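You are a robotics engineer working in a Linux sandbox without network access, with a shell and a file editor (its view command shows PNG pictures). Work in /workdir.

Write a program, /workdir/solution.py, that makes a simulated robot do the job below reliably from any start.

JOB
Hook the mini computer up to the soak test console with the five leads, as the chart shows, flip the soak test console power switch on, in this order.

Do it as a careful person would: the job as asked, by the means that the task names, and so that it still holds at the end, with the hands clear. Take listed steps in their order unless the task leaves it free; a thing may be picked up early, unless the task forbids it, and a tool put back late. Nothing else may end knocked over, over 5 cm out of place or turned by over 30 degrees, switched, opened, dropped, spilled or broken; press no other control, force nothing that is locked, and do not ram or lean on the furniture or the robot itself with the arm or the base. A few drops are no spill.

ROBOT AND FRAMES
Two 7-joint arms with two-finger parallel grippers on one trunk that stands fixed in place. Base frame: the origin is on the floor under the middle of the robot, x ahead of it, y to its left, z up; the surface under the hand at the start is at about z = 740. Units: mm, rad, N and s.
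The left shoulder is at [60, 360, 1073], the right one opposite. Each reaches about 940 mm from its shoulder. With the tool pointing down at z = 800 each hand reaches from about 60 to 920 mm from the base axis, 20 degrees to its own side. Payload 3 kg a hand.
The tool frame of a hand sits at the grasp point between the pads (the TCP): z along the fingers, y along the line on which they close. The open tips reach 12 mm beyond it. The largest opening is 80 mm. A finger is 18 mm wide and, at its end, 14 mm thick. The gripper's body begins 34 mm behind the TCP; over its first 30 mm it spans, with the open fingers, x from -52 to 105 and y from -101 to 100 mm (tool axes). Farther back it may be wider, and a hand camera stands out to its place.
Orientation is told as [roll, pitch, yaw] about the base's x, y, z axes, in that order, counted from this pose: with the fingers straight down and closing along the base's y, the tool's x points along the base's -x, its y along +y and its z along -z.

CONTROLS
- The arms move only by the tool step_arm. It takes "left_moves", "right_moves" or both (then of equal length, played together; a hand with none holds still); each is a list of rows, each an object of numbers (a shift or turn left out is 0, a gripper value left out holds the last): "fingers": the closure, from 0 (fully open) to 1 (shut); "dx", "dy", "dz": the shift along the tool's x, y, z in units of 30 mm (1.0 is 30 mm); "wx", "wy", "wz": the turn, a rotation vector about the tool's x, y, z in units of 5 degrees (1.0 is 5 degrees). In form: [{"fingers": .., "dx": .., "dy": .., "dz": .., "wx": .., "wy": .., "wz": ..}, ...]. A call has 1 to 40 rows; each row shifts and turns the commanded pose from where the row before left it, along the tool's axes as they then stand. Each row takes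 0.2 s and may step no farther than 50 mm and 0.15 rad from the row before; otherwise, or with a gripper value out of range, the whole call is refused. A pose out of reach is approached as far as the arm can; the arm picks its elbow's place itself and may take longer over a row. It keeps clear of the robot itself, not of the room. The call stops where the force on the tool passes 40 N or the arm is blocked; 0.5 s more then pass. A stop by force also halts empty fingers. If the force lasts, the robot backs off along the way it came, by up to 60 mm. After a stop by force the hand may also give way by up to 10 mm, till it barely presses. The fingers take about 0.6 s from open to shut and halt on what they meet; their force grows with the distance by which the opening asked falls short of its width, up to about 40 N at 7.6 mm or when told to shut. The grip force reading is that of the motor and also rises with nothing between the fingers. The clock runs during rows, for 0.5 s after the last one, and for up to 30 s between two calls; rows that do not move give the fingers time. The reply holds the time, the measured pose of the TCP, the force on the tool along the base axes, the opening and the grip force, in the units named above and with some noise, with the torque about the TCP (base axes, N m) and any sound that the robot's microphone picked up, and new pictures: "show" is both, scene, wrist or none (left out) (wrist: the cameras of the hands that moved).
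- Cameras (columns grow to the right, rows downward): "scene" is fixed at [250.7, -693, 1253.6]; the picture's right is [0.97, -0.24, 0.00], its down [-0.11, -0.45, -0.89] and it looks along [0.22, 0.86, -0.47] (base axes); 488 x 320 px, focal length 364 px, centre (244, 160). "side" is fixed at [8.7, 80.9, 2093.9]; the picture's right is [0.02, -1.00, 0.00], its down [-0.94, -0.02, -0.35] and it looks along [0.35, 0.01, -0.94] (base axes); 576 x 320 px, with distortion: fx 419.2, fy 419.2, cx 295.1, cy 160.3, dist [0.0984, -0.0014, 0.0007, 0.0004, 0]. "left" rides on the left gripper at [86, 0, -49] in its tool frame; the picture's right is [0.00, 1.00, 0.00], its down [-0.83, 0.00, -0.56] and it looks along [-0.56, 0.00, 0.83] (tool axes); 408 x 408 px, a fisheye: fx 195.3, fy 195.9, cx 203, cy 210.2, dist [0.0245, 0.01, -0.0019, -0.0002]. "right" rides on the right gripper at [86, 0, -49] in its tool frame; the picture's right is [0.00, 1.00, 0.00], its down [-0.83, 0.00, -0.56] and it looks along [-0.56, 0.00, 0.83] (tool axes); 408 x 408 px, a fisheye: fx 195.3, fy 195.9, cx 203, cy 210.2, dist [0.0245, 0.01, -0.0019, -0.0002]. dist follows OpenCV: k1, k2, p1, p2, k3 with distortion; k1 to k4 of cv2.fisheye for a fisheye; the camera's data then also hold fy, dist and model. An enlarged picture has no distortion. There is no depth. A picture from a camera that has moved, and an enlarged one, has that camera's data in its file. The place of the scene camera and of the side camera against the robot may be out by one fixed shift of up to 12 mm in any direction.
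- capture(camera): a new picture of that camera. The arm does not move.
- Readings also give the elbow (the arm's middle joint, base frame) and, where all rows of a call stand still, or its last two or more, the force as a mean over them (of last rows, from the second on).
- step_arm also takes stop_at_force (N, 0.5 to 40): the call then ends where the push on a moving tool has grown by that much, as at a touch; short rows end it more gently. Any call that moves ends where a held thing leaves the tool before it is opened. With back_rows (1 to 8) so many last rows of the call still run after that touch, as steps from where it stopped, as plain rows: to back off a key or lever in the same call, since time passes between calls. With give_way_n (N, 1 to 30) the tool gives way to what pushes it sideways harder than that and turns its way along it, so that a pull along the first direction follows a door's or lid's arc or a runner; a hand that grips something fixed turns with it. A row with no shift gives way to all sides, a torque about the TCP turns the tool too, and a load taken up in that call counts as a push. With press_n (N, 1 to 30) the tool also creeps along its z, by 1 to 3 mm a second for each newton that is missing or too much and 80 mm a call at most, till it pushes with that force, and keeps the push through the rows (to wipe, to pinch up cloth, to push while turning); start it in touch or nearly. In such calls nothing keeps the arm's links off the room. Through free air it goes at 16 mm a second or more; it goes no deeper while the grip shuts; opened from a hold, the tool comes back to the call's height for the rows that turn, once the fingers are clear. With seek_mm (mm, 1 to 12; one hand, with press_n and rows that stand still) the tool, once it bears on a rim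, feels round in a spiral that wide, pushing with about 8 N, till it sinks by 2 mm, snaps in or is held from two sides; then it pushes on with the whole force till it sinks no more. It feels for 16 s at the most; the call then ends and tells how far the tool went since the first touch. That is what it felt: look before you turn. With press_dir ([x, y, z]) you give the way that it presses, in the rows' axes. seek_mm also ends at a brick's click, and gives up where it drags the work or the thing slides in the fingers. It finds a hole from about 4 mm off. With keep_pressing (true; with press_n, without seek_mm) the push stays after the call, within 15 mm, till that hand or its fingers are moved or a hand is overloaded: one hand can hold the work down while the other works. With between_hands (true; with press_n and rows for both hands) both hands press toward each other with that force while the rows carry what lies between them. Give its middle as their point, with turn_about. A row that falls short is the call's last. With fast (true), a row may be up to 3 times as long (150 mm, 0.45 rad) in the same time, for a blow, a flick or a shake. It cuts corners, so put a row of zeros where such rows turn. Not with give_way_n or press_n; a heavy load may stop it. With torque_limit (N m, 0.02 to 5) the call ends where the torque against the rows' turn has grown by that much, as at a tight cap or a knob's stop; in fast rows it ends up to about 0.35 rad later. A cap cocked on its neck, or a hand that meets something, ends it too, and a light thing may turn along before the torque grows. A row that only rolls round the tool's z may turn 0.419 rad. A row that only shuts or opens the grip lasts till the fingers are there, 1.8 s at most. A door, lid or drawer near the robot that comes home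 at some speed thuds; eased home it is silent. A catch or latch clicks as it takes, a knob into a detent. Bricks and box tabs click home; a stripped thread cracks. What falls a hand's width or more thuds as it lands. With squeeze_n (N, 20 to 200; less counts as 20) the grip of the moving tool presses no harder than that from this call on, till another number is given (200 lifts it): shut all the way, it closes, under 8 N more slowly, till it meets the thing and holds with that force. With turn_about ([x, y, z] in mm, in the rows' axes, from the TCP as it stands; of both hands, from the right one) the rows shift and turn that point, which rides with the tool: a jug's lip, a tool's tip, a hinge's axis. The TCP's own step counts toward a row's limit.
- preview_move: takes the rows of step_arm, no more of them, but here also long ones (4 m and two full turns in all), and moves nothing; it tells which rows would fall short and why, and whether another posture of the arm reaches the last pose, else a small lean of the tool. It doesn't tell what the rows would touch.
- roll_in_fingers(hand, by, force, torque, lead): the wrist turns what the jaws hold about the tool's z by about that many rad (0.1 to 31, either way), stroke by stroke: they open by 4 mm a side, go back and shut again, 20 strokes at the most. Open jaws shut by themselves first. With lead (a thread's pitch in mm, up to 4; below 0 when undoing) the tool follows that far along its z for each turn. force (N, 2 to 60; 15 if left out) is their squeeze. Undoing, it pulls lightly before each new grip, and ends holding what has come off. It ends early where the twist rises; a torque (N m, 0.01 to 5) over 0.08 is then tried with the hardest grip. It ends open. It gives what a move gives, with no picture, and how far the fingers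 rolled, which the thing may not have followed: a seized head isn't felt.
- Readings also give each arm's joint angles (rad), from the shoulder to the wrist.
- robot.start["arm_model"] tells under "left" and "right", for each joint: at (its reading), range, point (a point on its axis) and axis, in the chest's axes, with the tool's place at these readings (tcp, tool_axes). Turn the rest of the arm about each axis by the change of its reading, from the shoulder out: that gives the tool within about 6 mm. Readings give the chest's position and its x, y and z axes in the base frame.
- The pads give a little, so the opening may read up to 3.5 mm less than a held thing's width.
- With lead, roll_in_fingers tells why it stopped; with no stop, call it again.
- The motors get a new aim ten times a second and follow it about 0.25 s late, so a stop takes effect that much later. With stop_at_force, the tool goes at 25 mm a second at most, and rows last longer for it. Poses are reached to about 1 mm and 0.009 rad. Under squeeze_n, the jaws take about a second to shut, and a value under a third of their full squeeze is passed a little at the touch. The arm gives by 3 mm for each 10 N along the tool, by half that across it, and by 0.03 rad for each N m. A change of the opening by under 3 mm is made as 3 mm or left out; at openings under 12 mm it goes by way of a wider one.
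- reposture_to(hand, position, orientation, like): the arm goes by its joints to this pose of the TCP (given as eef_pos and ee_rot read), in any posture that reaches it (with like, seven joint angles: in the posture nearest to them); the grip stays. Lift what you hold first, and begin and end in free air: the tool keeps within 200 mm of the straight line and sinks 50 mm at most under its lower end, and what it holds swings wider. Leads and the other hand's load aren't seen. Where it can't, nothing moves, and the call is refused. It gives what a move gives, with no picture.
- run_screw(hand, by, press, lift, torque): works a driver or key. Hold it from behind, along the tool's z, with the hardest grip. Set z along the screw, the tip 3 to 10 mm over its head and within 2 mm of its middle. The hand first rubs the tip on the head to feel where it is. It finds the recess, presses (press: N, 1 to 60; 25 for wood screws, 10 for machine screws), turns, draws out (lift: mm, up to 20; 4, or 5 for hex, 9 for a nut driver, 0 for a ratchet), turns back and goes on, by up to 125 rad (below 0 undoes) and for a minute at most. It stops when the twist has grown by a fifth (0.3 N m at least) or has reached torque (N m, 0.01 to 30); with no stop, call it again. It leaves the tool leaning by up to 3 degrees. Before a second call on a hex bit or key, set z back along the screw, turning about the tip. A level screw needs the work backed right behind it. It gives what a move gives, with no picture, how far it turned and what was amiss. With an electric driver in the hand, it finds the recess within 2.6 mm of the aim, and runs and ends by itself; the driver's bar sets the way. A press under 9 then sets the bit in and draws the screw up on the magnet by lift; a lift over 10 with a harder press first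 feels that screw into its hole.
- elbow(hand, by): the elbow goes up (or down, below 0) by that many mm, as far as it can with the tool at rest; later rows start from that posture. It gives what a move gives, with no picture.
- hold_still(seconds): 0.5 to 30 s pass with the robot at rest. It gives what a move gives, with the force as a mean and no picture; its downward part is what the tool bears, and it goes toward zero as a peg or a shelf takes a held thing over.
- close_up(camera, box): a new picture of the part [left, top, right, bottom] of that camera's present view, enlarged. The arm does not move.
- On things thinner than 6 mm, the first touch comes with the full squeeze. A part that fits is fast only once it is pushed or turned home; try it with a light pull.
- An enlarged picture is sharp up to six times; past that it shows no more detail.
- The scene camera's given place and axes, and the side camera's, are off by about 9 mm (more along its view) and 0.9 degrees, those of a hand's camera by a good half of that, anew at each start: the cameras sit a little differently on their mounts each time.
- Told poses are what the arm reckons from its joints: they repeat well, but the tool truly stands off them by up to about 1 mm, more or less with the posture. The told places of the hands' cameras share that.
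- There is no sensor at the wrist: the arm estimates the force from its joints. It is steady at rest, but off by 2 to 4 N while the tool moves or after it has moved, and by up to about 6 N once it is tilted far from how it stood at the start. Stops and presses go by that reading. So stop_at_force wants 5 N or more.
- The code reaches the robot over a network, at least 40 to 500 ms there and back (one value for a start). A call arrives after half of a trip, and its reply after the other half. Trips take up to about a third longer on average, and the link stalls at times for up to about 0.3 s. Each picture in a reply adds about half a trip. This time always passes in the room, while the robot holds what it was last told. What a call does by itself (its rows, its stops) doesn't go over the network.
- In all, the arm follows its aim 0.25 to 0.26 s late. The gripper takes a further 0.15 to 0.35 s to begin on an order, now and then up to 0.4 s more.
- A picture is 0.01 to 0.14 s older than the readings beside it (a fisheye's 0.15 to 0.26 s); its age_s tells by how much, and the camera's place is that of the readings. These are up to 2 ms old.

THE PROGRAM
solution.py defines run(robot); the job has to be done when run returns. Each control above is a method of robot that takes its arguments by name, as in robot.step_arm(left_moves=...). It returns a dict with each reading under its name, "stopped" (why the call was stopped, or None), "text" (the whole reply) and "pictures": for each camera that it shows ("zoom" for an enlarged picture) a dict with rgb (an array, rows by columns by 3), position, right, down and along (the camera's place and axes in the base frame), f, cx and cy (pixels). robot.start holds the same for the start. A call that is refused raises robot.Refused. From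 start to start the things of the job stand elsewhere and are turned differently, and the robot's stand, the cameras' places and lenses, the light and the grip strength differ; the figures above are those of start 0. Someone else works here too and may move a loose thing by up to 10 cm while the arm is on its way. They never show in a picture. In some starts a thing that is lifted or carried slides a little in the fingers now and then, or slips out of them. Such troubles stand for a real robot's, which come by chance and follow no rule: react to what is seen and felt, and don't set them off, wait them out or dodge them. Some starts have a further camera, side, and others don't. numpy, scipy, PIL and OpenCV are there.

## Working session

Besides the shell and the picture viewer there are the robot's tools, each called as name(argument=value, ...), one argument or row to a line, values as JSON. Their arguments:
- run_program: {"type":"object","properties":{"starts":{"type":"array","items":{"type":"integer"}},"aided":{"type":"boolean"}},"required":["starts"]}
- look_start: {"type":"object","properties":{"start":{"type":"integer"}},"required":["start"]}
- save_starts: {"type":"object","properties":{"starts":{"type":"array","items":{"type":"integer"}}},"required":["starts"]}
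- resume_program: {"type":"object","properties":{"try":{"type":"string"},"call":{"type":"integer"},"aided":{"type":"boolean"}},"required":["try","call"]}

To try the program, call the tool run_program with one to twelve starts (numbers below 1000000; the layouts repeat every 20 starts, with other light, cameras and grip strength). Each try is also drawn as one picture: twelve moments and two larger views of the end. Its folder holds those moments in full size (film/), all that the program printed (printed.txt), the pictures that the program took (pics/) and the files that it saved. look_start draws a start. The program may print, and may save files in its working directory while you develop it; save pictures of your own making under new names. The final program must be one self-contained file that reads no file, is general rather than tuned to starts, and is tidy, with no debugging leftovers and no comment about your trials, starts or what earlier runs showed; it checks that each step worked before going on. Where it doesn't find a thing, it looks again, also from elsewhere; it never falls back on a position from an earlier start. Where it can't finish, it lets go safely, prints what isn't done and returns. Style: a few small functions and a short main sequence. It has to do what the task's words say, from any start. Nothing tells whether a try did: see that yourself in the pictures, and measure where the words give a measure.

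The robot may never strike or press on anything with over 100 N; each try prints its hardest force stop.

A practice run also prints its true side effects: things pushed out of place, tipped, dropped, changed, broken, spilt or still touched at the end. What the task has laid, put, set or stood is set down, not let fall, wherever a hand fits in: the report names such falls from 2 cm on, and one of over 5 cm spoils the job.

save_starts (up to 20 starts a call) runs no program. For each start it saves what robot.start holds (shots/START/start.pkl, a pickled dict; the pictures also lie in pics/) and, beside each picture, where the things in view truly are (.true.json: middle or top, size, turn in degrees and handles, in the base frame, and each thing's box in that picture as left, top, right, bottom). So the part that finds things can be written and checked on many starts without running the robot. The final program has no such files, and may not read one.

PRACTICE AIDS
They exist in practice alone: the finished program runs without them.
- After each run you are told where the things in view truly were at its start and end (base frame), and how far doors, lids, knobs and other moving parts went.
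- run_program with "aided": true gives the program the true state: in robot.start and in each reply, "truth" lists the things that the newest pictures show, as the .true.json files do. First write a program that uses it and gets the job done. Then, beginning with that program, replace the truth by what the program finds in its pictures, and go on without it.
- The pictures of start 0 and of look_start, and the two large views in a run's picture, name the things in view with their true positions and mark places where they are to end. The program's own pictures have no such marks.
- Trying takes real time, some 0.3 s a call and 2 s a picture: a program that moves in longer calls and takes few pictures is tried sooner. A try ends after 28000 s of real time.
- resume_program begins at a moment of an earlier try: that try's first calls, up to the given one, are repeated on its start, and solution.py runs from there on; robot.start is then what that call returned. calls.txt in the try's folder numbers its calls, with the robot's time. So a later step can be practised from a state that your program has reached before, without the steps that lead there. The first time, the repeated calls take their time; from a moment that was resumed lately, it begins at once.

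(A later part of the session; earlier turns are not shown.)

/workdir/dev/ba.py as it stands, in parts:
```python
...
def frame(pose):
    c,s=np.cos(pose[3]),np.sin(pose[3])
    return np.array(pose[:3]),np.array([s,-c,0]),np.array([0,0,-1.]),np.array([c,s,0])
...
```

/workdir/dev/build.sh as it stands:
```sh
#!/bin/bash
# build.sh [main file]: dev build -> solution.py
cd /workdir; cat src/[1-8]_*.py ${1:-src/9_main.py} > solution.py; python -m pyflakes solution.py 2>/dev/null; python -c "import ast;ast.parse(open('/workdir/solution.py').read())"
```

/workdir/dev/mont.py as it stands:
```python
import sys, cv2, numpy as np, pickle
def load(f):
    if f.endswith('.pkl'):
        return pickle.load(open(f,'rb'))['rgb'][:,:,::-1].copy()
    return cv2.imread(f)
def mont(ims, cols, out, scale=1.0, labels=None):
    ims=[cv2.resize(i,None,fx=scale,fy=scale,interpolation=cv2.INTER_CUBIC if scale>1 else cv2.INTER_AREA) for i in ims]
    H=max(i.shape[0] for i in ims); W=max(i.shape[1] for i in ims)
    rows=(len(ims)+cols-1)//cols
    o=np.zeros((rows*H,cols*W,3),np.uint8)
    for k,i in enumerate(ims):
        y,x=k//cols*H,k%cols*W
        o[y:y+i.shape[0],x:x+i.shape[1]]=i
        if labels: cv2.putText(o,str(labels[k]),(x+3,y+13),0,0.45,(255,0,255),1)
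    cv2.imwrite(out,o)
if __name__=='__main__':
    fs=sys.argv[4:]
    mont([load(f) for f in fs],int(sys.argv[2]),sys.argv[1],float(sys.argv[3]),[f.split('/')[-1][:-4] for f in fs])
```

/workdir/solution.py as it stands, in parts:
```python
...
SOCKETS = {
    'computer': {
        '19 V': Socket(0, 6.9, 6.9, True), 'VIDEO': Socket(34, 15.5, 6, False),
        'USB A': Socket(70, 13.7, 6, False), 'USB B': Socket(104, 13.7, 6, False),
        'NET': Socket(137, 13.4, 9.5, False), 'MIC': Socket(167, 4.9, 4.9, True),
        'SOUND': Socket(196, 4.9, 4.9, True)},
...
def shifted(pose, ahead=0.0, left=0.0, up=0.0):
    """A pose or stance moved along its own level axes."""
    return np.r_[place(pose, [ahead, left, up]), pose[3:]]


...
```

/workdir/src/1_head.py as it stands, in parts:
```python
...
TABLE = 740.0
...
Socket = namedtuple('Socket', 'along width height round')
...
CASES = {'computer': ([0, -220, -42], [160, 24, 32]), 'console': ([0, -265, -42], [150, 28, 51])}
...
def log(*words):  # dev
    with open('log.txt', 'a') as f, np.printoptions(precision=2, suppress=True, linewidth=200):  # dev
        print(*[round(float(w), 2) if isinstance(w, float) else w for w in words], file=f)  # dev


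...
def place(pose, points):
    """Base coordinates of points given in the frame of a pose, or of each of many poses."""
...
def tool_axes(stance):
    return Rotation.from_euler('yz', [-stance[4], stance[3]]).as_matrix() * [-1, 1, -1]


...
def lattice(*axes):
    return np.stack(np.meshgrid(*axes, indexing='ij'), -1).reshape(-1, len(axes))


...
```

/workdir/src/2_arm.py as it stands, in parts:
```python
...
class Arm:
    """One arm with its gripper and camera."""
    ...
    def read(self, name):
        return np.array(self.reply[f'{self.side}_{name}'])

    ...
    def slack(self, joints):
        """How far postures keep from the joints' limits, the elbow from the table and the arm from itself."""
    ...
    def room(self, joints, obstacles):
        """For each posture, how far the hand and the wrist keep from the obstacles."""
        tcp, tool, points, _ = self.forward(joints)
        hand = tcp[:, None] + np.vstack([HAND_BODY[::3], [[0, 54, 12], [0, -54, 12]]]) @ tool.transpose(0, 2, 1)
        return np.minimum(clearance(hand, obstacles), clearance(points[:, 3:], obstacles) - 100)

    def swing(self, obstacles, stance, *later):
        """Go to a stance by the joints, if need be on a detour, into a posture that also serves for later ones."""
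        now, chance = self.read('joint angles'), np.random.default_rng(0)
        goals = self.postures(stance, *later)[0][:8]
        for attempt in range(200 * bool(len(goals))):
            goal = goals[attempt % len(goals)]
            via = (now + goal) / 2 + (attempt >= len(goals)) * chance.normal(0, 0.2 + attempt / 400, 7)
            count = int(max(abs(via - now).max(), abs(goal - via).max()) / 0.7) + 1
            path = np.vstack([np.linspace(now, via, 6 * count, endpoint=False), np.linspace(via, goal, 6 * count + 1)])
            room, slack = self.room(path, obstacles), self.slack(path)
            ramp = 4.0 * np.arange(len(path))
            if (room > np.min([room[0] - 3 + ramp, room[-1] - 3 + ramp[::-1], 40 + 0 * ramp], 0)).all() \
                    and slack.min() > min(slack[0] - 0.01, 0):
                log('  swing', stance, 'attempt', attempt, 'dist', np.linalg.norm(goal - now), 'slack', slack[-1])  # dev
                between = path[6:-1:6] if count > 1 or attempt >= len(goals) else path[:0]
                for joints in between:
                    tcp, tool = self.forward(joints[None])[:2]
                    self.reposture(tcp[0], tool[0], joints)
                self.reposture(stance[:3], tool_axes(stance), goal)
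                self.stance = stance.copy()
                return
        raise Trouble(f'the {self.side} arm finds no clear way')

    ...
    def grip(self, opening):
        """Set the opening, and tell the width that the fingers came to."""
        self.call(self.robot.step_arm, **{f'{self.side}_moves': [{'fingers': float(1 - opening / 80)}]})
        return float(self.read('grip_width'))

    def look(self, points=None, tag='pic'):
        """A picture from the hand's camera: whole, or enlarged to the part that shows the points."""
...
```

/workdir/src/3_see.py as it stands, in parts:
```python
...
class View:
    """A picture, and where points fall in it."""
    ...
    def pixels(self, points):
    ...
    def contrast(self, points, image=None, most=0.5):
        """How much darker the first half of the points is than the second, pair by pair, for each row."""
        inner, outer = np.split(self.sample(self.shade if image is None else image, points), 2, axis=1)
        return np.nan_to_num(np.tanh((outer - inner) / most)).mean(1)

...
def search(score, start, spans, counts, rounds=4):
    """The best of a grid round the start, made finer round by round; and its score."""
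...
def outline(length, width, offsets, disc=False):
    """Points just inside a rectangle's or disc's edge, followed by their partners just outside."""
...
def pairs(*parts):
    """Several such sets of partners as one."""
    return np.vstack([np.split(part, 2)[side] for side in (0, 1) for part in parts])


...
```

View /workdir/v/a.png

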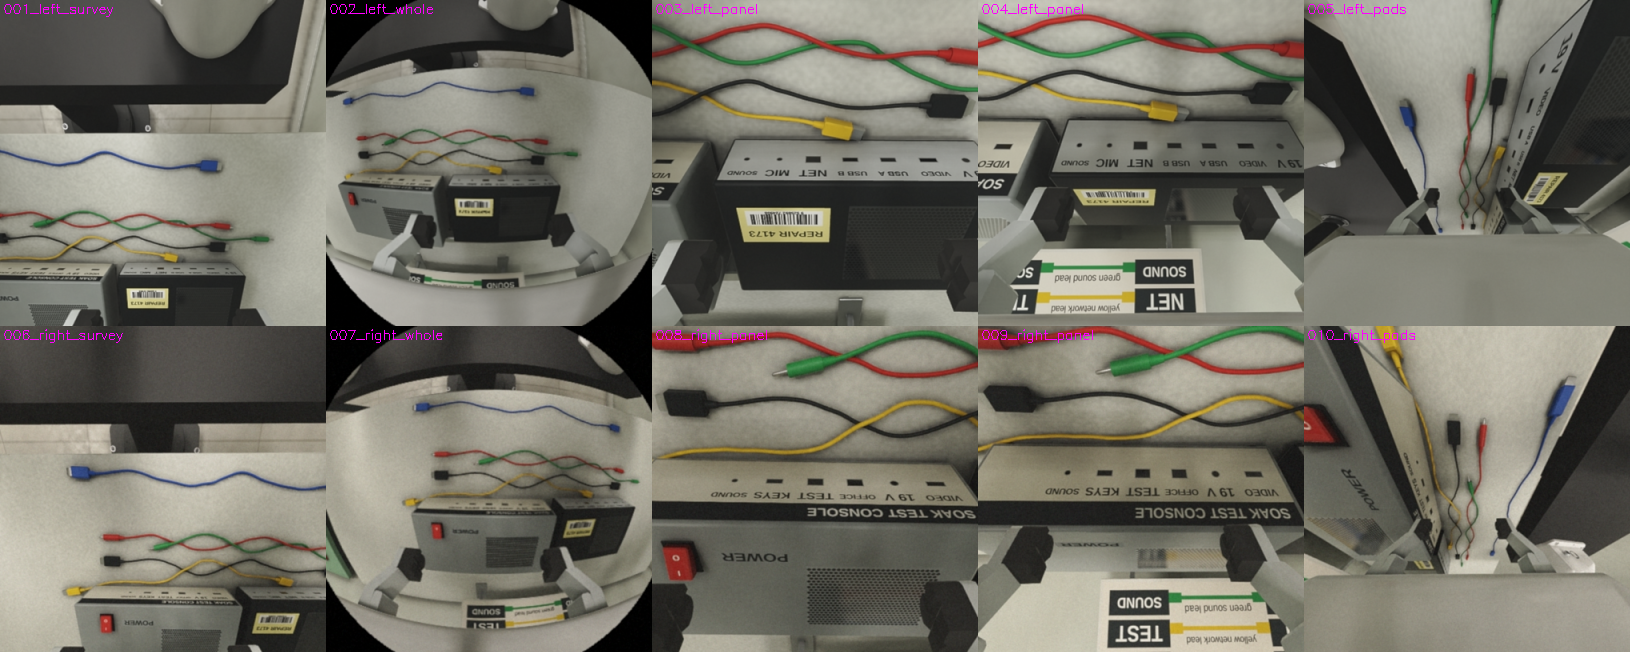

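```bash
cd /workdir; python - <<'E'
p='src/2_arm.py'; s=open(p).read()
s=s.replace('''            ramp = 4.0 * np.arange(len(path))
            if (room > np.min([room[0] - 3 + ramp, room[-1] - 3 + ramp[::-1], 40 + 0 * ramp], 0)).all() \\
                    and slack.min() > min(slack[0] - 0.01, 0):
''','''            ramp = np.arange(len(path)) - 3.0
            needed = np.minimum(np.minimum(room[0] + ramp, room[-1] + ramp[::-1]), 25)
            if (room > needed).all() and slack.min() > min(slack[0] - 0.01, 0):
''')
open(p,'w').write(s)
E
cat > dev/m_cal.py <<'E'
def run(robot):
    try:
        collect(robot)
    except Trouble as t:
        print(t)


def collect(robot):
    arms = {'computer': Arm(robot, 'left'), 'console': Arm(robot, 'right')}
    poses = {}
    for name, spot in (('computer', spot_computer), ('console', spot_console)):
        poses[name], score = spot(View(arms[name].lens, arms[name].eye))
        log(name, poses[name], score)
    pickle.dump(poses, open('poses.dat', 'wb'))
    obstacles = [(poses[n], *map(np.array, CASES[n])) for n in poses] + [(np.zeros(4), np.full(3, -2000), np.array([2000, 2000, TABLE + 25]))]
    obstacles.append((poses['console'], np.array([200, -600, 0]), np.array([500, 700, 330])))
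    for name, arm in arms.items():
        pose = poses[name]
        arm.swing(obstacles, np.r_[place(pose, [-10, 170 if arm.sign > 0 else -400, 50]), 0, -0.35])
        arm.grip(36)
        arm.look(arm.stance[:3] + lattice([-9, 9], [-36, 36], [-6, 12]) @ tool_axes(arm.stance).T, 'pads')
        arm.grip(80)
        arm.swing(obstacles, np.array([430, 560 * arm.sign, 1050, 0.4 * arm.sign, 0]))
    for name, arm in arms.items():
        pose = poses[name]
        arm.swing(obstacles, np.r_[place(pose, [-70, -100, 240]), 0, -0.25])
        arm.look(place(pose, lattice([-290, 20], [130, -330], [-40])), 'survey')
        row = place(pose, lattice([0], [50, -245], [-20, 20]))
        for back, left, up, head, tilt in ((60, -95, 150, 0, 0.0), (70, -95, 85, 0, 0.17)):
            arm.swing(obstacles, np.r_[place(pose, [-back, left, up]), head, tilt])
            arm.look(row, 'panel')
        arm.swing(obstacles, np.array([430, 560 * arm.sign, 1050, 0.4 * arm.sign, 0]))
E
dev/build.sh dev/m_cal.py
```

```text
(no output)
```

run_program(
  starts=[27,33,14,15,16],
  aided=true,
)

```text
start 27: the program ran to its end; ended at 43 s after 33 calls; force stops 0; side effects: none; picture: runs/013_start27/film.png
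truly, at the start (base frame, mm): red power lead middle [381.0, 174.0, 743.0]; red power plug middle [395.0, 409.0, 746.0], turned -8.0 degrees; red power plug middle [368.0, -62.0, 746.0], turned 178.0 degrees; black video lead middle [430.0, 169.0, 743.0]; black video plug middle [440.0, 404.0, 745.0], turned -3.0 degrees; black video plug middle [416.0, -66.0, 745.0], turned 177.0 degrees; blue usb lead middle [270.0, 135.0, 742.0]; blue usb plug middle [282.0, 372.0, 745.0], turned -3.0 degrees; blue usb plug middle [258.0, -103.0, 745.0], turned 177.0 degrees; yellow network lead middle [450.0, 74.0, 743.0]; yellow network plug middle [464.0, 304.0, 746.0], turned -14.0 degrees; yellow network plug middle [483.0, -158.0, 747.0], turned -172.0 degrees; green sound lead middle [394.0, 267.0, 743.0]; green sound plug middle [424.0, 501.0, 745.0], turned -3.0 degrees; green sound plug middle [387.0, 34.0, 746.0], turned -168.0 degrees; soak test console power switch middle [504.0, -59.0, 839.0], turned to -0.0 degrees (shut 0.0, open 26.0)
truly, at the end (base frame, mm): red power lead middle [381.0, 174.0, 743.0]; red power plug middle [395.0, 409.0, 746.0], turned -8.0 degrees; red power plug middle [368.0, -62.0, 746.0], turned 178.0 degrees; black video lead middle [430.0, 169.0, 743.0]; black video plug middle [440.0, 404.0, 745.0], turned -3.0 degrees; black video plug middle [416.0, -66.0, 745.0], turned 177.0 degrees; blue usb lead middle [270.0, 135.0, 742.0]; blue usb plug middle [282.0, 372.0, 745.0], turned -3.0 degrees; blue usb plug middle [258.0, -103.0, 745.0], turned 177.0 degrees; yellow network lead middle [450.0, 74.0, 743.0]; yellow network plug middle [464.0, 304.0, 746.0], turned -14.0 degrees; yellow network plug middle [483.0, -158.0, 747.0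], turned -172.0 degrees; green sound lead middle [394.0, 267.0, 743.0]; green sound plug middle [424.0, 501.0, 745.0], turned -3.0 degrees; green sound plug middle [387.0, 34.0, 746.0], turned -168.0 degrees; soak test console power switch middle [504.0, -59.0, 839.0], turned to -0.0 degrees (shut 0.0, open 26.0)
truly, parts that move: soak test console power switch turns from 0 (shut) to 26 (open) degrees: -0 at the start, -0 to -0 on the way, -0 at the end

start 33: the program ran to its end; ended at 49 s after 36 calls; force stops 0; side effects: none; picture: runs/013_start33/film.png
truly, at the start (base frame, mm): red power lead middle [395.0, -48.0, 743.0]; red power plug middle [361.0, 185.0, 746.0], turned 9.0 degrees; red power plug middle [444.0, -279.0, 746.0], turned -166.0 degrees; black video lead middle [412.0, 53.0, 742.0]; black video plug middle [396.0, 289.0, 745.0], turned 4.0 degrees; black video plug middle [468.0, -174.0, 745.0], turned -154.0 degrees; blue usb lead middle [296.0, 43.0, 742.0]; blue usb plug middle [257.0, 269.0, 745.0], turned 5.0 degrees; blue usb plug middle [323.0, -184.0, 745.0], turned 170.0 degrees; yellow network lead middle [390.0, -70.0, 743.0]; yellow network plug middle [389.0, 168.0, 747.0], turned 0.0 degrees; yellow network plug middle [397.0, -310.0, 746.0], turned 180.0 degrees; green sound lead middle [292.0, -51.0, 743.0]; green sound plug middle [311.0, 186.0, 745.0], turned -6.0 degrees; green sound plug middle [272.0, -287.0, 745.0], turned 175.0 degrees; soak test console power switch middle [520.0, -231.0, 839.0], turned to -0.0 degrees (shut 0.0, open 26.0)
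truly, at the end (base frame, mm): red power lead middle [395.0, -48.0, 743.0]; red power plug middle [361.0, 185.0, 746.0], turned 9.0 degrees; red power plug middle [444.0, -279.0, 746.0], turned -166.0 degrees; black video lead middle [412.0, 53.0, 742.0]; black video plug middle [396.0, 289.0, 745.0], turned 4.0 degrees; black video plug middle [468.0, -174.0, 745.0], turned -154.0 degrees; blue usb lead middle [296.0, 43.0, 742.0]; blue usb plug middle [257.0, 269.0, 745.0], turned 5.0 degrees; blue usb plug middle [323.0, -184.0, 745.0], turned 170.0 degrees; yellow network lead middle [390.0, -70.0, 743.0]; yellow network plug middle [389.0, 168.0, 747.0], turned 0.0 degrees; yellow network plug middle [397.0, -310.0, 746.0], turned 180.0 degrees; green sound lead middle [292.0, -51.0, 743.0]; green sound plug middle [311.0, 186.0, 745.0], turned -6.0 degrees; green sound plug middle [272.0, -287.0, 745.0], turned 175.0 degrees; soak test console power switch middle [520.0, -231.0, 839.0], turned to -0.0 degrees (shut 0.0, open 26.0)
truly, parts that move: soak test console power switch turns from 0 (shut) to 26 (open) degrees: -0 at the start, -0 to -0 on the way, -0 at the end

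start 14: the program ran to its end; ended at 51 s after 32 calls; force stops 0; side effects: none; picture: runs/013_start14/film.png
truly, at the start (base frame, mm): red power lead middle [468.0, 234.0, 742.0]; red power plug middle [469.0, 472.0, 746.0], turned 0.0 degrees; red power plug middle [467.0, -4.0, 746.0], turned 180.0 degrees; black video lead middle [529.0, 214.0, 742.0]; black video plug middle [516.0, 452.0, 745.0], turned 3.0 degrees; black video plug middle [541.0, -24.0, 745.0], turned -177.0 degrees; blue usb lead middle [385.0, 75.0, 742.0]; blue usb plug middle [381.0, 313.0, 745.0], turned 1.0 degrees; blue usb plug middle [389.0, -162.0, 745.0], turned -179.0 degrees; yellow network lead middle [446.0, 77.0, 742.0]; yellow network plug middle [443.0, 315.0, 746.0], turned 1.0 degrees; yellow network plug middle [449.0, -162.0, 746.0], turned -179.0 degrees; green sound lead middle [414.0, 253.0, 743.0]; green sound plug middle [438.0, 490.0, 745.0], turned -6.0 degrees; green sound plug middle [387.0, 16.0, 746.0], turned 172.0 degrees; soak test console power switch middle [627.0, -67.0, 839.0], turned to -0.0 degrees (shut 0.0, open 26.0)
truly, at the end (base frame, mm): red power lead middle [468.0, 234.0, 742.0]; red power plug middle [469.0, 472.0, 746.0], turned 0.0 degrees; red power plug middle [467.0, -4.0, 746.0], turned 180.0 degrees; black video lead middle [529.0, 214.0, 742.0]; black video plug middle [516.0, 452.0, 745.0], turned 3.0 degrees; black video plug middle [541.0, -24.0, 745.0], turned -177.0 degrees; blue usb lead middle [385.0, 75.0, 742.0]; blue usb plug middle [381.0, 313.0, 745.0], turned 1.0 degrees; blue usb plug middle [389.0, -162.0, 745.0], turned -179.0 degrees; yellow network lead middle [446.0, 77.0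, 742.0]; yellow network plug middle [443.0, 315.0, 746.0], turned 1.0 degrees; yellow network plug middle [449.0, -162.0, 746.0], turned -179.0 degrees; green sound lead middle [414.0, 253.0, 743.0]; green sound plug middle [438.0, 490.0, 745.0], turned -6.0 degrees; green sound plug middle [387.0, 16.0, 746.0], turned 172.0 degrees; soak test console power switch middle [627.0, -67.0, 839.0], turned to -0.0 degrees (shut 0.0, open 26.0)
truly, parts that move: soak test console power switch turns from 0 (shut) to 26 (open) degrees: -0 at the start, -0 to -0 on the way, -0 at the end

start 15: the program ran to its end; ended at 49 s after 32 calls; force stops 0; side effects: none; picture: runs/013_start15/film.png
truly, at the start (base frame, mm): red power lead middle [461.0, 124.0, 743.0]; red power plug middle [449.0, 359.0, 746.0], turned -5.0 degrees; red power plug middle [460.0, -110.0, 746.0], turned 171.0 degrees; black video lead middle [510.0, 143.0, 742.0]; black video plug middle [497.0, 379.0, 745.0], turned 2.0 degrees; black video plug middle [527.0, -93.0, 745.0], turned -175.0 degrees; blue usb lead middle [373.0, 125.0, 742.0]; blue usb plug middle [391.0, 362.0, 745.0], turned -4.0 degrees; blue usb plug middle [355.0, -112.0, 745.0], turned 176.0 degrees; yellow network lead middle [472.0, 60.0, 745.0]; yellow network plug middle [492.0, 291.0, 749.0], turned 4.0 degrees; yellow network plug middle [419.0, -167.0, 746.0], turned 167.0 degrees; green sound lead middle [513.0, 235.0, 743.0]; green sound plug middle [458.0, 466.0, 745.0], turned 11.0 degrees; green sound plug middle [562.0, 4.0, 745.0], turned -171.0 degrees; soak test console power switch middle [632.0, -125.0, 839.0], turned to -0.0 degrees (shut 0.0, open 26.0)
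truly, at the end (base frame, mm): red power lead middle [461.0, 124.0, 743.0]; red power plug middle [449.0, 359.0, 746.0], turned -5.0 degrees; red power plug middle [460.0, -110.0, 746.0], turned 171.0 degrees; black video lead middle [510.0, 143.0, 742.0]; black video plug middle [497.0, 379.0, 745.0], turned 2.0 degrees; black video plug middle [527.0, -93.0, 745.0], turned -175.0 degrees; blue usb lead middle [373.0, 125.0, 742.0]; blue usb plug middle [391.0, 362.0, 745.0], turned -4.0 degrees; blue usb plug middle [355.0, -112.0, 745.0], turned 176.0 degrees; yellow network lead middle [472.0, 60.0, 745.0]; yellow network plug middle [492.0, 291.0, 749.0], turned 4.0 degrees; yellow network plug middle [419.0, -167.0, 746.0], turned 167.0 degrees; green sound lead middle [513.0, 235.0, 743.0]; green sound plug middle [458.0, 466.0, 745.0], turned 11.0 degrees; green sound plug middle [562.0, 4.0, 745.0], turned -171.0 degrees; soak test console power switch middle [632.0, -125.0, 839.0], turned to -0.0 degrees (shut 0.0, open 26.0)
truly, parts that move: soak test console power switch turns from 0 (shut) to 26 (open) degrees: -0 at the start, -0 to -0 on the way, -0 at the end

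start 16: the program ran to its end; ended at 46 s after 35 calls; force stops 0; side effects: none; picture: runs/013_start16/film.png
truly, at the start (base frame, mm): red power lead middle [370.0, 28.0, 743.0]; red power plug middle [359.0, 265.0, 746.0], turned 9.0 degrees; red power plug middle [374.0, -210.0, 746.0], turned -179.0 degrees; black video lead middle [455.0, 37.0, 742.0]; black video plug middle [459.0, 275.0, 745.0], turned -1.0 degrees; black video plug middle [450.0, -201.0, 745.0], turned 179.0 degrees; blue usb lead middle [292.0, 32.0, 742.0]; blue usb plug middle [269.0, 269.0, 745.0], turned 6.0 degrees; blue usb plug middle [315.0, -204.0, 745.0], turned -174.0 degrees; yellow network lead middle [404.0, -51.0, 742.0]; yellow network plug middle [405.0, 187.0, 746.0], turned 0.0 degrees; yellow network plug middle [403.0, -290.0, 746.0], turned 180.0 degrees; green sound lead middle [348.0, 105.0, 742.0]; green sound plug middle [369.0, 343.0, 745.0], turned -3.0 degrees; green sound plug middle [327.0, -133.0, 745.0], turned 175.0 degrees; soak test console power switch middle [519.0, -155.0, 839.0], turned to -0.0 degrees (shut 0.0, open 26.0)
truly, at the end (base frame, mm): red power lead middle [370.0, 28.0, 743.0]; red power plug middle [359.0, 265.0, 746.0], turned 9.0 degrees; red power plug middle [374.0, -210.0, 746.0], turned -179.0 degrees; black video lead middle [455.0, 37.0, 742.0]; black video plug middle [459.0, 275.0, 745.0], turned -1.0 degrees; black video plug middle [450.0, -201.0, 745.0], turned 179.0 degrees; blue usb lead middle [292.0, 32.0, 742.0]; blue usb plug middle [269.0, 269.0, 745.0], turned 6.0 degrees; blue usb plug middle [315.0, -204.0, 745.0], turned -174.0 degrees; yellow network lead middle [404.0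, -51.0, 742.0]; yellow network plug middle [405.0, 187.0, 746.0], turned 0.0 degrees; yellow network plug middle [403.0, -290.0, 746.0], turned 180.0 degrees; green sound lead middle [348.0, 105.0, 742.0]; green sound plug middle [369.0, 343.0, 745.0], turned -3.0 degrees; green sound plug middle [327.0, -133.0, 745.0], turned 175.0 degrees; soak test console power switch middle [519.0, -155.0, 839.0], turned to -0.0 degrees (shut 0.0, open 26.0)
truly, parts that move: soak test console power switch turns from 0 (shut) to 26 (open) degrees: -0 at the start, -0 to -0 on the way, -0 at the end
```

```bash
cd /workdir; cat >> src/3_see.py <<'E'
def pad_edges(opening, offsets, thickness=9.0):
    """Partner points inside and outside the dark finger pads' edges, in the tool frame."""
    near, far = opening / 2, opening / 2 + thickness
    edges = [(lattice([9], [far], np.linspace(-4, 10, 8)), [0, 1, 0]),
             (lattice([9], np.linspace(near + 1, far - 1, 6), [12]), [0, 0, 1.5]),
             (lattice([-9], np.linspace(near + 1, far - 4, 3), [-6]), [-2, 0, 0]),
             (lattice([-9], [near], [-5, -3, -1]), [0, -1, 0]),
             (lattice([4, 6, 8], [near], [12]), [0, -1, 0])]
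    return np.vstack([(edge + side * offset * np.array(normal)) * [1, finger, 1] for side in (-1, 1)
                      for offset in offsets for edge, normal in edges for finger in (-1, 1)])


def fit_eye(view, stance, opening, thickness=9.0):
    """How far the camera sits off its told place, from where it sees the pads; and the score."""
    def score(shifts, offsets):
        pads = stance[:3] + pad_edges(opening, offsets, thickness) @ tool_axes(stance).T
        return view.contrast(pads - (shifts @ view.axes.T)[:, None], most=1.0)

    rough, _ = search(lambda shifts: score(shifts, (1, 2)), (0, 0, 0), (10, 10, 10), (21, 21, 11), 1)
    return search(lambda shifts: score(shifts, (0.2, 0.4)), rough, (1.5, 1.5, 3), (9, 9, 9))


def socket_edges(sockets, offsets):
    """Partner points inside and outside sockets, from the panel's first socket."""
    return pairs(*[np.insert(outline(s.width, s.height, offsets, s.round) - [s.along, 0], 0, 0, axis=1)
                   for s in sockets])


def fit_panel(view, pose, sockets, reach):
    """Pose of a panel's first socket, from the sockets seen within reach (mm) of where they were; and the score."""
    middle = [0, np.mean([s.along for s in sockets]), 0]

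    def score(poses, offsets):
        return view.contrast(place(poses, socket_edges(sockets, offsets) + middle))

    count = int(reach) // 2 * 2 + 1
    rough, _ = search(lambda poses: score(poses, (1.8,)), shifted(pose, *np.negative(middle)),
                      (reach / 2, reach, 0, reach / 400), (count // 2 + 1, count, 1, 9), 2)
    best, quality = search(lambda poses: score(poses, (0.4, 0.9)), rough, (2, 1, 1.5, 0.01), (9, 5, 9, 5))
    return shifted(best, *middle), quality


E
dev/build.sh dev/m_cal.py; cat > dev/t_cal.py <<'E'
import sys; sys.path.insert(0,'/workdir'); sys.path.insert(0,'/workdir/dev')
from solution import *
from mont import mont
import glob,time
np.set_printoptions(precision=2,suppress=True,linewidth=200)
def L(f): return pickle.load(open(f,'rb'))
def draw(v,P,k=2):
    im=cv2.resize(v.rgb[...,::-1].astype(np.uint8),None,fx=k,fy=k,interpolation=cv2.INTER_CUBIC)
    for p in v.pixels(P):
        cv2.circle(im,tuple(np.int32(np.round((p+0.5)*k-0.5))),1,(0,0,255),-1)
    return im
if __name__=='__main__':
  ims=[]
  for d in sorted(glob.glob('runs/013_*')):
    poses=L(d+'/poses.dat')
    for side,name in (('left','computer'),('right','console')):
        p=L(glob.glob(d+f'/*{side}_pads.pkl')[0]); v=View(p,np.zeros(6))
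        st=np.r_[p['pos'],p['rot'][2],-p['rot'][1]]
        print(d[-7:],side,p['width'],p['rot'][0],[ (t,round(fit_eye(v,st,float(p['width']),t)[1],2)) for t in (8.5,9,9.5,10,10.5)],end=' ')
        e,sc=fit_eye(v,st,float(p['width'])); eye=np.r_[e,0,0,0]; print(e)
        ims.append(draw(View(p,eye),st[:3]+pad_edges(float(p['width']),(0,))@tool_axes(st).T)[200:620])
        for f in sorted(glob.glob(d+f'/*{side}_panel.pkl')):
            t=time.time(); q=L(f); r=fit_panel(View(q,eye),poses[name],list(SOCKETS[name].values()),45)
            print('      ',r[0][:3],round(np.degrees(r[0][3]),2),round(r[1],2),round(time.time()-t,1))
  mont(ims[:4],2,'v/a.png',1)
E
python dev/t_cal.py
```

```text
start14 left 36.4 -0.002 [(8.5, np.float32(0.43)), (9, np.float32(0.44)), (9.5, np.float32(0.46)), (10, np.float32(0.47)), (10.5, np.float32(0.47))] [-0.45  1.75  6.7 ]
       [571.68 438.57 779.82] 4.32 0.67 0.3
       [572.12 437.99 779.8 ] 4.2 0.67 0.2
start14 right 35.8 -0.002 [(8.5, np.float32(0.41)), (9, np.float32(0.42)), (9.5, np.float32(0.44)), (10, np.float32(0.44)), (10.5, np.float32(0.42))] [-1.77  0.64  0.72]
       [592.1 139.7 779.8] -0.25 0.5 0.2
       [592.52 139.16 779.8 ] -0.42 0.52 0.2
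start15 left 35.8 0.0 [(8.5, np.float32(0.42)), (9, np.float32(0.43)), (9.5, np.float32(0.44)), (10, np.float32(0.45)), (10.5, np.float32(0.43))] [-3.54 -4.93 -8.42]
       [570.83 361.59 779.8 ] 1.14 0.56 0.2
       [570.57 361.4  779.8 ] 1.1 0.52 0.2
start15 right 35.8 0.0 [(8.5, np.float32(0.46)), (9, np.float32(0.46)), (9.5, np.float32(0.48)), (10, np.float32(0.5)), (10.5, np.float32(0.5))] [1.89 5.78 9.18]
       [597.48  80.76 779.8 ] 0.0 0.68 0.3
       [597.22  81.06 779.8 ] -0.13 0.66 0.2
start16 left 35.6 -0.002 [(8.5, np.float32(0.43)), (9, np.float32(0.44)), (9.5, np.float32(0.46)), (10, np.float32(0.48)), (10.5, np.float32(0.48))] [-2.8  -0.34  5.12]
       [500.   319.47 779.85] -0.68 0.71 0.2
       [500.09 319.88 779.82] -0.83 0.64 0.2
start16 right 35.8 0.0 [(8.5, np.float32(0.44)), (9, np.float32(0.45)), (9.5, np.float32(0.48)), (10, np.float32(0.49)), (10.5, np.float32(0.47))] [ 2.29 -6.83  1.78]
       [483.89  48.51 779.8 ] 0.36 0.64 0.2
       [483.93  48.75 779.8 ] 0.4 0.64 0.2
start27 left 36.8 0.002 [(8.5, np.float32(0.39)), (9, np.float32(0.4)), (9.5, np.float32(0.42)), (10, np.float32(0.43)), (10.5, np.float32(0.42))] [-2.65 -1.39  8.2 ]
       [473.73 415.97 779.8 ] -0.61 0.43 0.3
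       [474.05 416.08 779.8 ] -0.39 0.39 0.2
start27 right 35.5 0.002 [(8.5, np.float32(0.45)), (9, np.float32(0.45)), (9.5, np.float32(0.48)), (10, np.float32(0.48)), (10.5, np.float32(0.47))] [-2.62 -2.69  5.73]
       [475.45 146.52 779.8 ] -1.46 0.6 0.2
       [475.27 146.4  779.8 ] -1.51 0.6 0.2
start33 left 35.6 0.002 [(8.5, np.float32(0.45)), (9, np.float32(0.46)), (9.5, np.float32(0.48)), (10, np.float32(0.5)), (10.5, np.float32(0.5))] [ 1.29 -2.5   6.55]
       [474.55 259.04 779.82] 4.52 0.62 0.2
       [474.53 259.26 779.95] 4.61 0.6 0.2
start33 right 35.8 0.002 [(8.5, np.float32(0.43)), (9, np.float32(0.44)), (9.5, np.float32(0.45)), (10, np.float32(0.46)), (10.5, np.float32(0.44))] [3.11 2.08 0.94]
       [486.1  -26.4  779.85] -0.11 0.55 0.3
       [485.6  -26.52 779.8 ] -0.17 0.56 0.2
```

View /workdir/v/a.png

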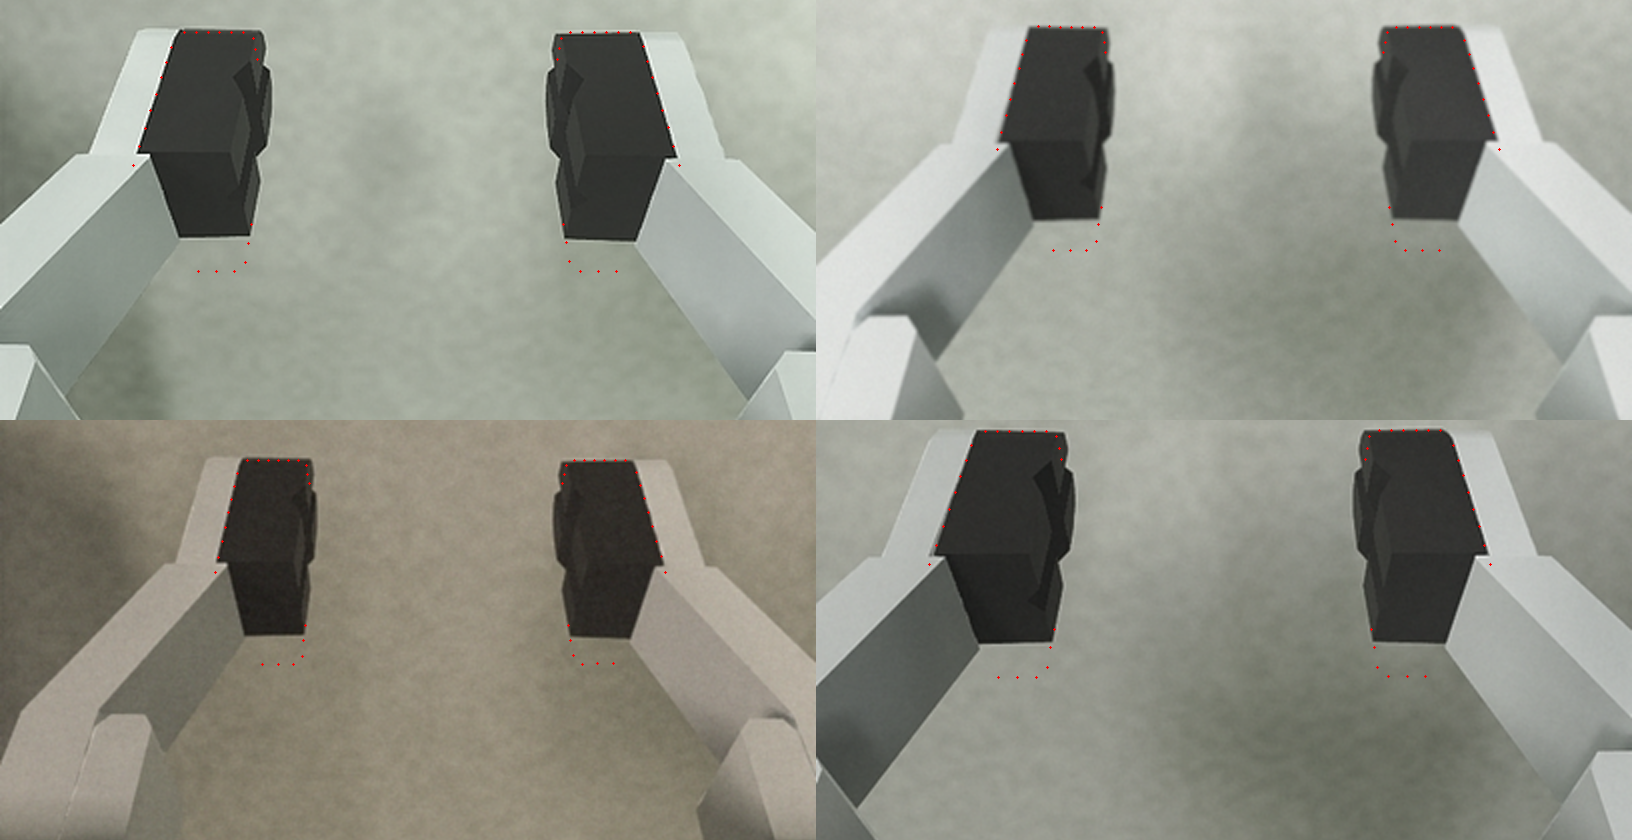

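```bash
cd /workdir; cat > dev/t_padgeo.py <<'E'
from t_cal import *
from scipy.optimize import least_squares
# measure edges in tool-frame ray coordinates
data=[]
for d in sorted(glob.glob('runs/013_*')):
    poses=L(d+'/poses.dat')
    for side,name in (('left','computer'),('right','console')):
        p=L(glob.glob(d+f'/*{side}_pads.pkl')[0]); v=View(p,np.zeros(6))
        g=v.rgb.mean(2); import scipy.ndimage as ndi
        dark=np.percentile(g,3); m=g<dark+0.35*(np.median(g)-dark)
        m=ndi.binary_opening(m,np.ones((5,5))); lab,n=ndi.label(m); ar=ndi.sum(m,lab,range(1,n+1)); ids=np.argsort(-ar)[:2]+1
        ids=sorted(ids,key=lambda i:np.nonzero(lab==i)[1].mean()); F=[]
        def sub(prof,i):
            lo=max(i-4,0); gr=abs(np.diff(prof[lo:i+5])); gr=np.maximum(gr-0.25*gr.max(),0); return lo+0.5+(gr*np.arange(len(gr))).sum()/gr.sum()
        for k,i in enumerate(ids):
            ys,xs=np.nonzero(lab==i); y0,y1=ys.min(),ys.max()
            cx=int(xs[ys<y0+4].mean()); top=sub(g[:,cx-6:cx+7].mean(1),y0)
            cx2=int(xs[ys>y1-4].mean()); bot=sub(g[:,cx2-6:cx2+7].mean(1),y1)
            out=lambda y:(xs[ys==y].min() if k==0 else xs[ys==y].max())
            rows=np.arange(y0+8,y0+int(0.5*(y1-y0))); line=np.polyfit(rows,[sub(g[y],out(y)) for y in rows],1)
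            r2=np.arange(y0+int(0.5*(y1-y0)),y0+int(0.75*(y1-y0))); cx3=cx+(-8 if k==0 else 8)
            kink=r2[np.argmax([(-1 if k==0 else 1)*(out(y)-out(y+2)) for y in r2])]+1
            F+=[[np.polyval(line,top),top],[np.polyval(line,kink),kink],[cx2,bot]]
        data.append((p,np.array(F),d,side,name,poses[name]))
def res(x):
    a,zb,T=x[:3]; r=[]
    for k,(p,F,*_) in enumerate(data):
        v=View(p,np.r_[x[3+4*k:6+4*k],0,0,x[6+4*k]]); st=np.r_[p['pos'],p['rot'][2],-p['rot'][1]]; y=p['width']/2+T
        P=np.array([[[9,s*y,12],[9,s*y,zb],[9-2*a,s*y,zb]] for s in(-1,1)]).reshape(-1,3)
        R=Rotation.from_euler('xyz',p['rot']).as_matrix()*[-1,1,-1]
        e=v.pixels(st[:3]+P@R.T)-F; e[[2,5],0]=0; e[[1,4]]*=[1,0.5]; r+=list(e.ravel())+[x[5+4*k]/30]
    return np.array(r)
s=least_squares(res,np.r_[9,-6,10,np.zeros(40)])
print(s.x[:3],np.sqrt(np.mean(s.fun**2))); E=s.x[3:].reshape(-1,4); print(E.mean(0),E.std(0))
for (p,F,d,side,name,pose),e in zip(data,E):
    o=[]
    for f in sorted(glob.glob(d+f'/*{side}_panel.pkl')):
        v=View(L(f),np.r_[e[:3],0,0,e[3]]); q=pose
        for it in range(3): q,sc=fit_panel(v,q,list(SOCKETS[name].values()),45 if it==0 else 4)
        o+=[q[:3],round(sc,2)]
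    print(d[-7:],side,e[:3],round(np.degrees(e[3]),2),*o)
E
PYTHONPATH=dev python dev/t_padgeo.py
```

```text
Traceback (most recent call last):
  File "/workdir/dev/t_padgeo.py", line 1, in <module>
    from t_cal import *
  File "/workdir/dev/t_cal.py", line 2, in <module>
    from solution import *
  File "/workdir/solution.py", line 10, in <module>
    import cv2
ModuleNotFoundError: No module named 'cv2'
```

```bash
cd /workdir; python dev/t_padgeo.py
```

```text
[ 8.59 -3.88 10.02] 0.7371016130123139
[-0.51 -1.79  0.54  0.  ] [2.61 3.61 5.03 0.01]
start14 left [-0.92  0.83  3.38] -0.58 [568.9  438.05 780.52] 0.69 [569.35 437.68 780.36] 0.71
start14 right [-1.78 -0.23 -2.48] 0.07 [590.87 139.77 780.27] 0.51 [591.23 139.05 779.96] 0.54
start15 left [ -4.03  -5.94 -12.11] -0.43 [568.01 361.08 781.11] 0.57 [568.26 360.91 780.18] 0.56
start15 right [2.   5.01 6.08] 0.07 [595.9   80.95 781.02] 0.69 [595.74  81.07 780.37] 0.69
start16 left [-3.3  -1.34  1.84] -0.49 [496.58 318.98 781.72] 0.71 [496.39 319.56 781.1 ] 0.65
start16 right [ 2.63 -8.04 -1.37] 0.27 [482.06  48.88 781.07] 0.65 [482.42  49.03 780.41] 0.65
start27 left [-2.36 -2.37  5.33] 0.43 [472.86 416.32 780.68] 0.44 [473.62 416.14 780.25] 0.4
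start27 right [-2.54 -3.71  2.57] 0.17 [473.77 146.59 780.93] 0.61 [473.9  146.46 780.4 ] 0.61
start33 left [ 1.32 -3.58  3.51] 0.03 [472.09 259.05 781.7 ] 0.62 [471.78 259.26 781.32] 0.6
start33 right [ 3.89  1.52 -1.34] 0.53 [486.11 -25.59 780.49] 0.55 [485.83 -25.78 780.26] 0.57
```

```bash
cd /workdir; python - <<'E'
p='src/3_see.py'; s=open(p).read()
a=s.index("def pad_edges"); b=s.index("def socket_edges")
s=s[:a]+'''def pad_edges(opening, offsets):
    """Partner points inside and outside the dark finger pads' edges, in the tool frame."""
    near, far = opening / 2, opening / 2 + 10
    edges = [(lattice([9], [far], np.linspace(-4, 9, 8)), [0, 1, 0]),
             (lattice([9], np.linspace(near + 1, far - 2, 6), [10.7]), [0, 0, 1.3]),
             (lattice([-8.2], np.linspace(near + 1, far - 3, 4), [-5.2]), [-2, 0, 0])]
    return np.vstack([(edge + side * offset * np.array(normal)) * [1, finger, 1] for side in (-1, 1)
                      for offset in offsets for edge, normal in edges for finger in (-1, 1)])


def fit_eye(view, stance, opening):
    """How far the camera sits off its told place, from where it sees the pads; and the score."""
    def score(shifts, offsets):
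        pads = stance[:3] + pad_edges(opening, offsets) @ tool_axes(stance).T
        return view.contrast(pads - (shifts @ view.axes.T)[:, None], most=1.0)

    rough, _ = search(lambda shifts: score(shifts, (0.7, 1.5)), (0, 0, 0), (14, 16, 16), (21, 25, 17), 2)
    return search(lambda shifts: score(shifts, (0.2, 0.4)), rough, (1.5, 1.5, 3), (11, 11, 13))


'''+s[b:]
s=s.replace("rough, (2, 1, 1.5, 0.01), (9, 5, 9, 5))","rough, (3.5, 1, 3, 0.012), (15, 5, 13, 5))")
open(p,'w').write(s)
E
dev/build.sh dev/m_cal.py; cat > dev/t_cal2.py <<'E'
from t_cal import *
S={}
for d in sorted(glob.glob('runs/013_*')):
    poses=L(d+'/poses.dat')
    for side,name in (('left','computer'),('right','console')):
        p=L(glob.glob(d+f'/*{side}_pads.pkl')[0]); v=View(p,np.zeros(6))
        st=np.r_[p['pos'],p['rot'][2],-p['rot'][1]]
        e,sc=fit_eye(v,st,float(p['width'])); eye=np.r_[e,0,0,0]; o=[]
        for f in sorted(glob.glob(d+f'/*{side}_panel.pkl')):
            v=View(L(f),eye); q,s=fit_panel(v,poses[name],list(SOCKETS[name].values()),45); o+=[q[:3],round(np.degrees(q[3]),2),round(s,2)]
            for n,k in SOCKETS[name].items():
                f=lambda G:np.array([v.contrast(place(q,socket_edges([Socket(g[0],g[2],g[2] if k.round else g[3],k.round)],(0.3,0.6))+[0,0,g[1]])[None],most=1)[0] for g in G])
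                S.setdefault((name,n),[]).append(search(f,(k.along,0,k.width,k.height),(1,.7,1,0 if k.round else 1),(5,3,3,1 if k.round else 3),4)[0])
        print(d[-7:],side,e,round(sc,2),*o)
for k,v in S.items(): print(k,np.mean(v,0),np.std(v,0))
E
python dev/t_cal2.py
```

```text
start14 left [-0.47  1.53  2.3 ] 0.65 [569.97 438.48 781.88] 4.33 0.69 [570.7  437.98 781.44] 4.12 0.71
start14 right [-1.86  0.33 -3.88] 0.59 [590.37 139.7  781.93] -0.26 0.51 [590.33 139.09 781.5 ] -0.21 0.54
start15 left [ -3.67  -5.38 -13.36] 0.61 [568.69 361.51 782.29] 1.1 0.57 [568.88 361.1  781.4 ] 1.04 0.56
start15 right [1.94 5.63 4.78] 0.7 [595.7   80.85 782.3 ] 0.0 0.69 [595.2   81.13 781.68] 0.0 0.69
start16 left [-2.9  -0.71  0.62] 0.66 [497.38 319.32 783.08] -0.7 0.71 [497.37 319.75 782.28] -0.87 0.65
start16 right [ 2.38 -7.42 -2.65] 0.66 [481.6   48.63 782.19] 0.35 0.65 [481.3   48.95 781.65] 0.51 0.65
start27 left [-2.68 -1.79  3.92] 0.55 [471.7  416.01 781.99] -0.65 0.44 [471.84 416.07 781.78] -0.45 0.4
start27 right [-2.71 -3.05  1.3 ] 0.67 [473.45 146.47 782.07] -1.47 0.61 [472.93 146.29 781.82] -1.41 0.61
start33 left [ 1.3  -2.99  2.24] 0.69 [471.79 259.04 783.06] 4.5 0.62 [471.08 259.25 782.67] 4.63 0.6
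start33 right [ 3.24  1.85 -3.7 ] 0.64 [484.06 -26.16 782.46] -0.16 0.55 [483.45 -26.16 781.84] -0.07 0.57
('computer', '19 V') [-0.12  0.    5.66  6.9 ] [0.29 0.   0.48 0.  ]
('computer', 'VIDEO') [33.97  0.   14.8   4.28] [0.09 0.   0.46 0.59]
('computer', 'USB A') [70.01 -0.01 12.7   4.4 ] [0.11 0.04 0.   0.6 ]
('computer', 'USB B') [104.07   0.    12.7    4.4 ] [0.17 0.   0.   0.6 ]
('computer', 'NET') [137.03  -0.02  12.4    7.61] [0.13 0.05 0.   1.02]
('computer', 'MIC') [166.97   0.     3.9    4.9 ] [0.08 0.   0.   0.  ]
('computer', 'SOUND') [195.94   0.07   3.9    4.9 ] [0.21 0.21 0.   0.  ]
('console', 'VIDEO') [ 0.    0.01 14.5   3.78] [0.1  0.04 0.   0.59]
('console', '19 V') [35.97  0.    5.42  6.9 ] [0.07 0.   0.59 0.  ]
('console', 'OFFICE') [70.02  0.   12.5   7.52] [0.08 0.   0.3  0.77]
('console', 'TEST') [103.96   0.    12.28   7.4 ] [0.11 0.   0.36 0.7 ]
('console', 'KEYS') [139.01  -0.01  12.58   3.87] [0.08 0.04 0.36 0.92]
('console', 'SOUND') [173.05   0.     3.9    4.9 ] [0.11 0.   0.   0.  ]
```

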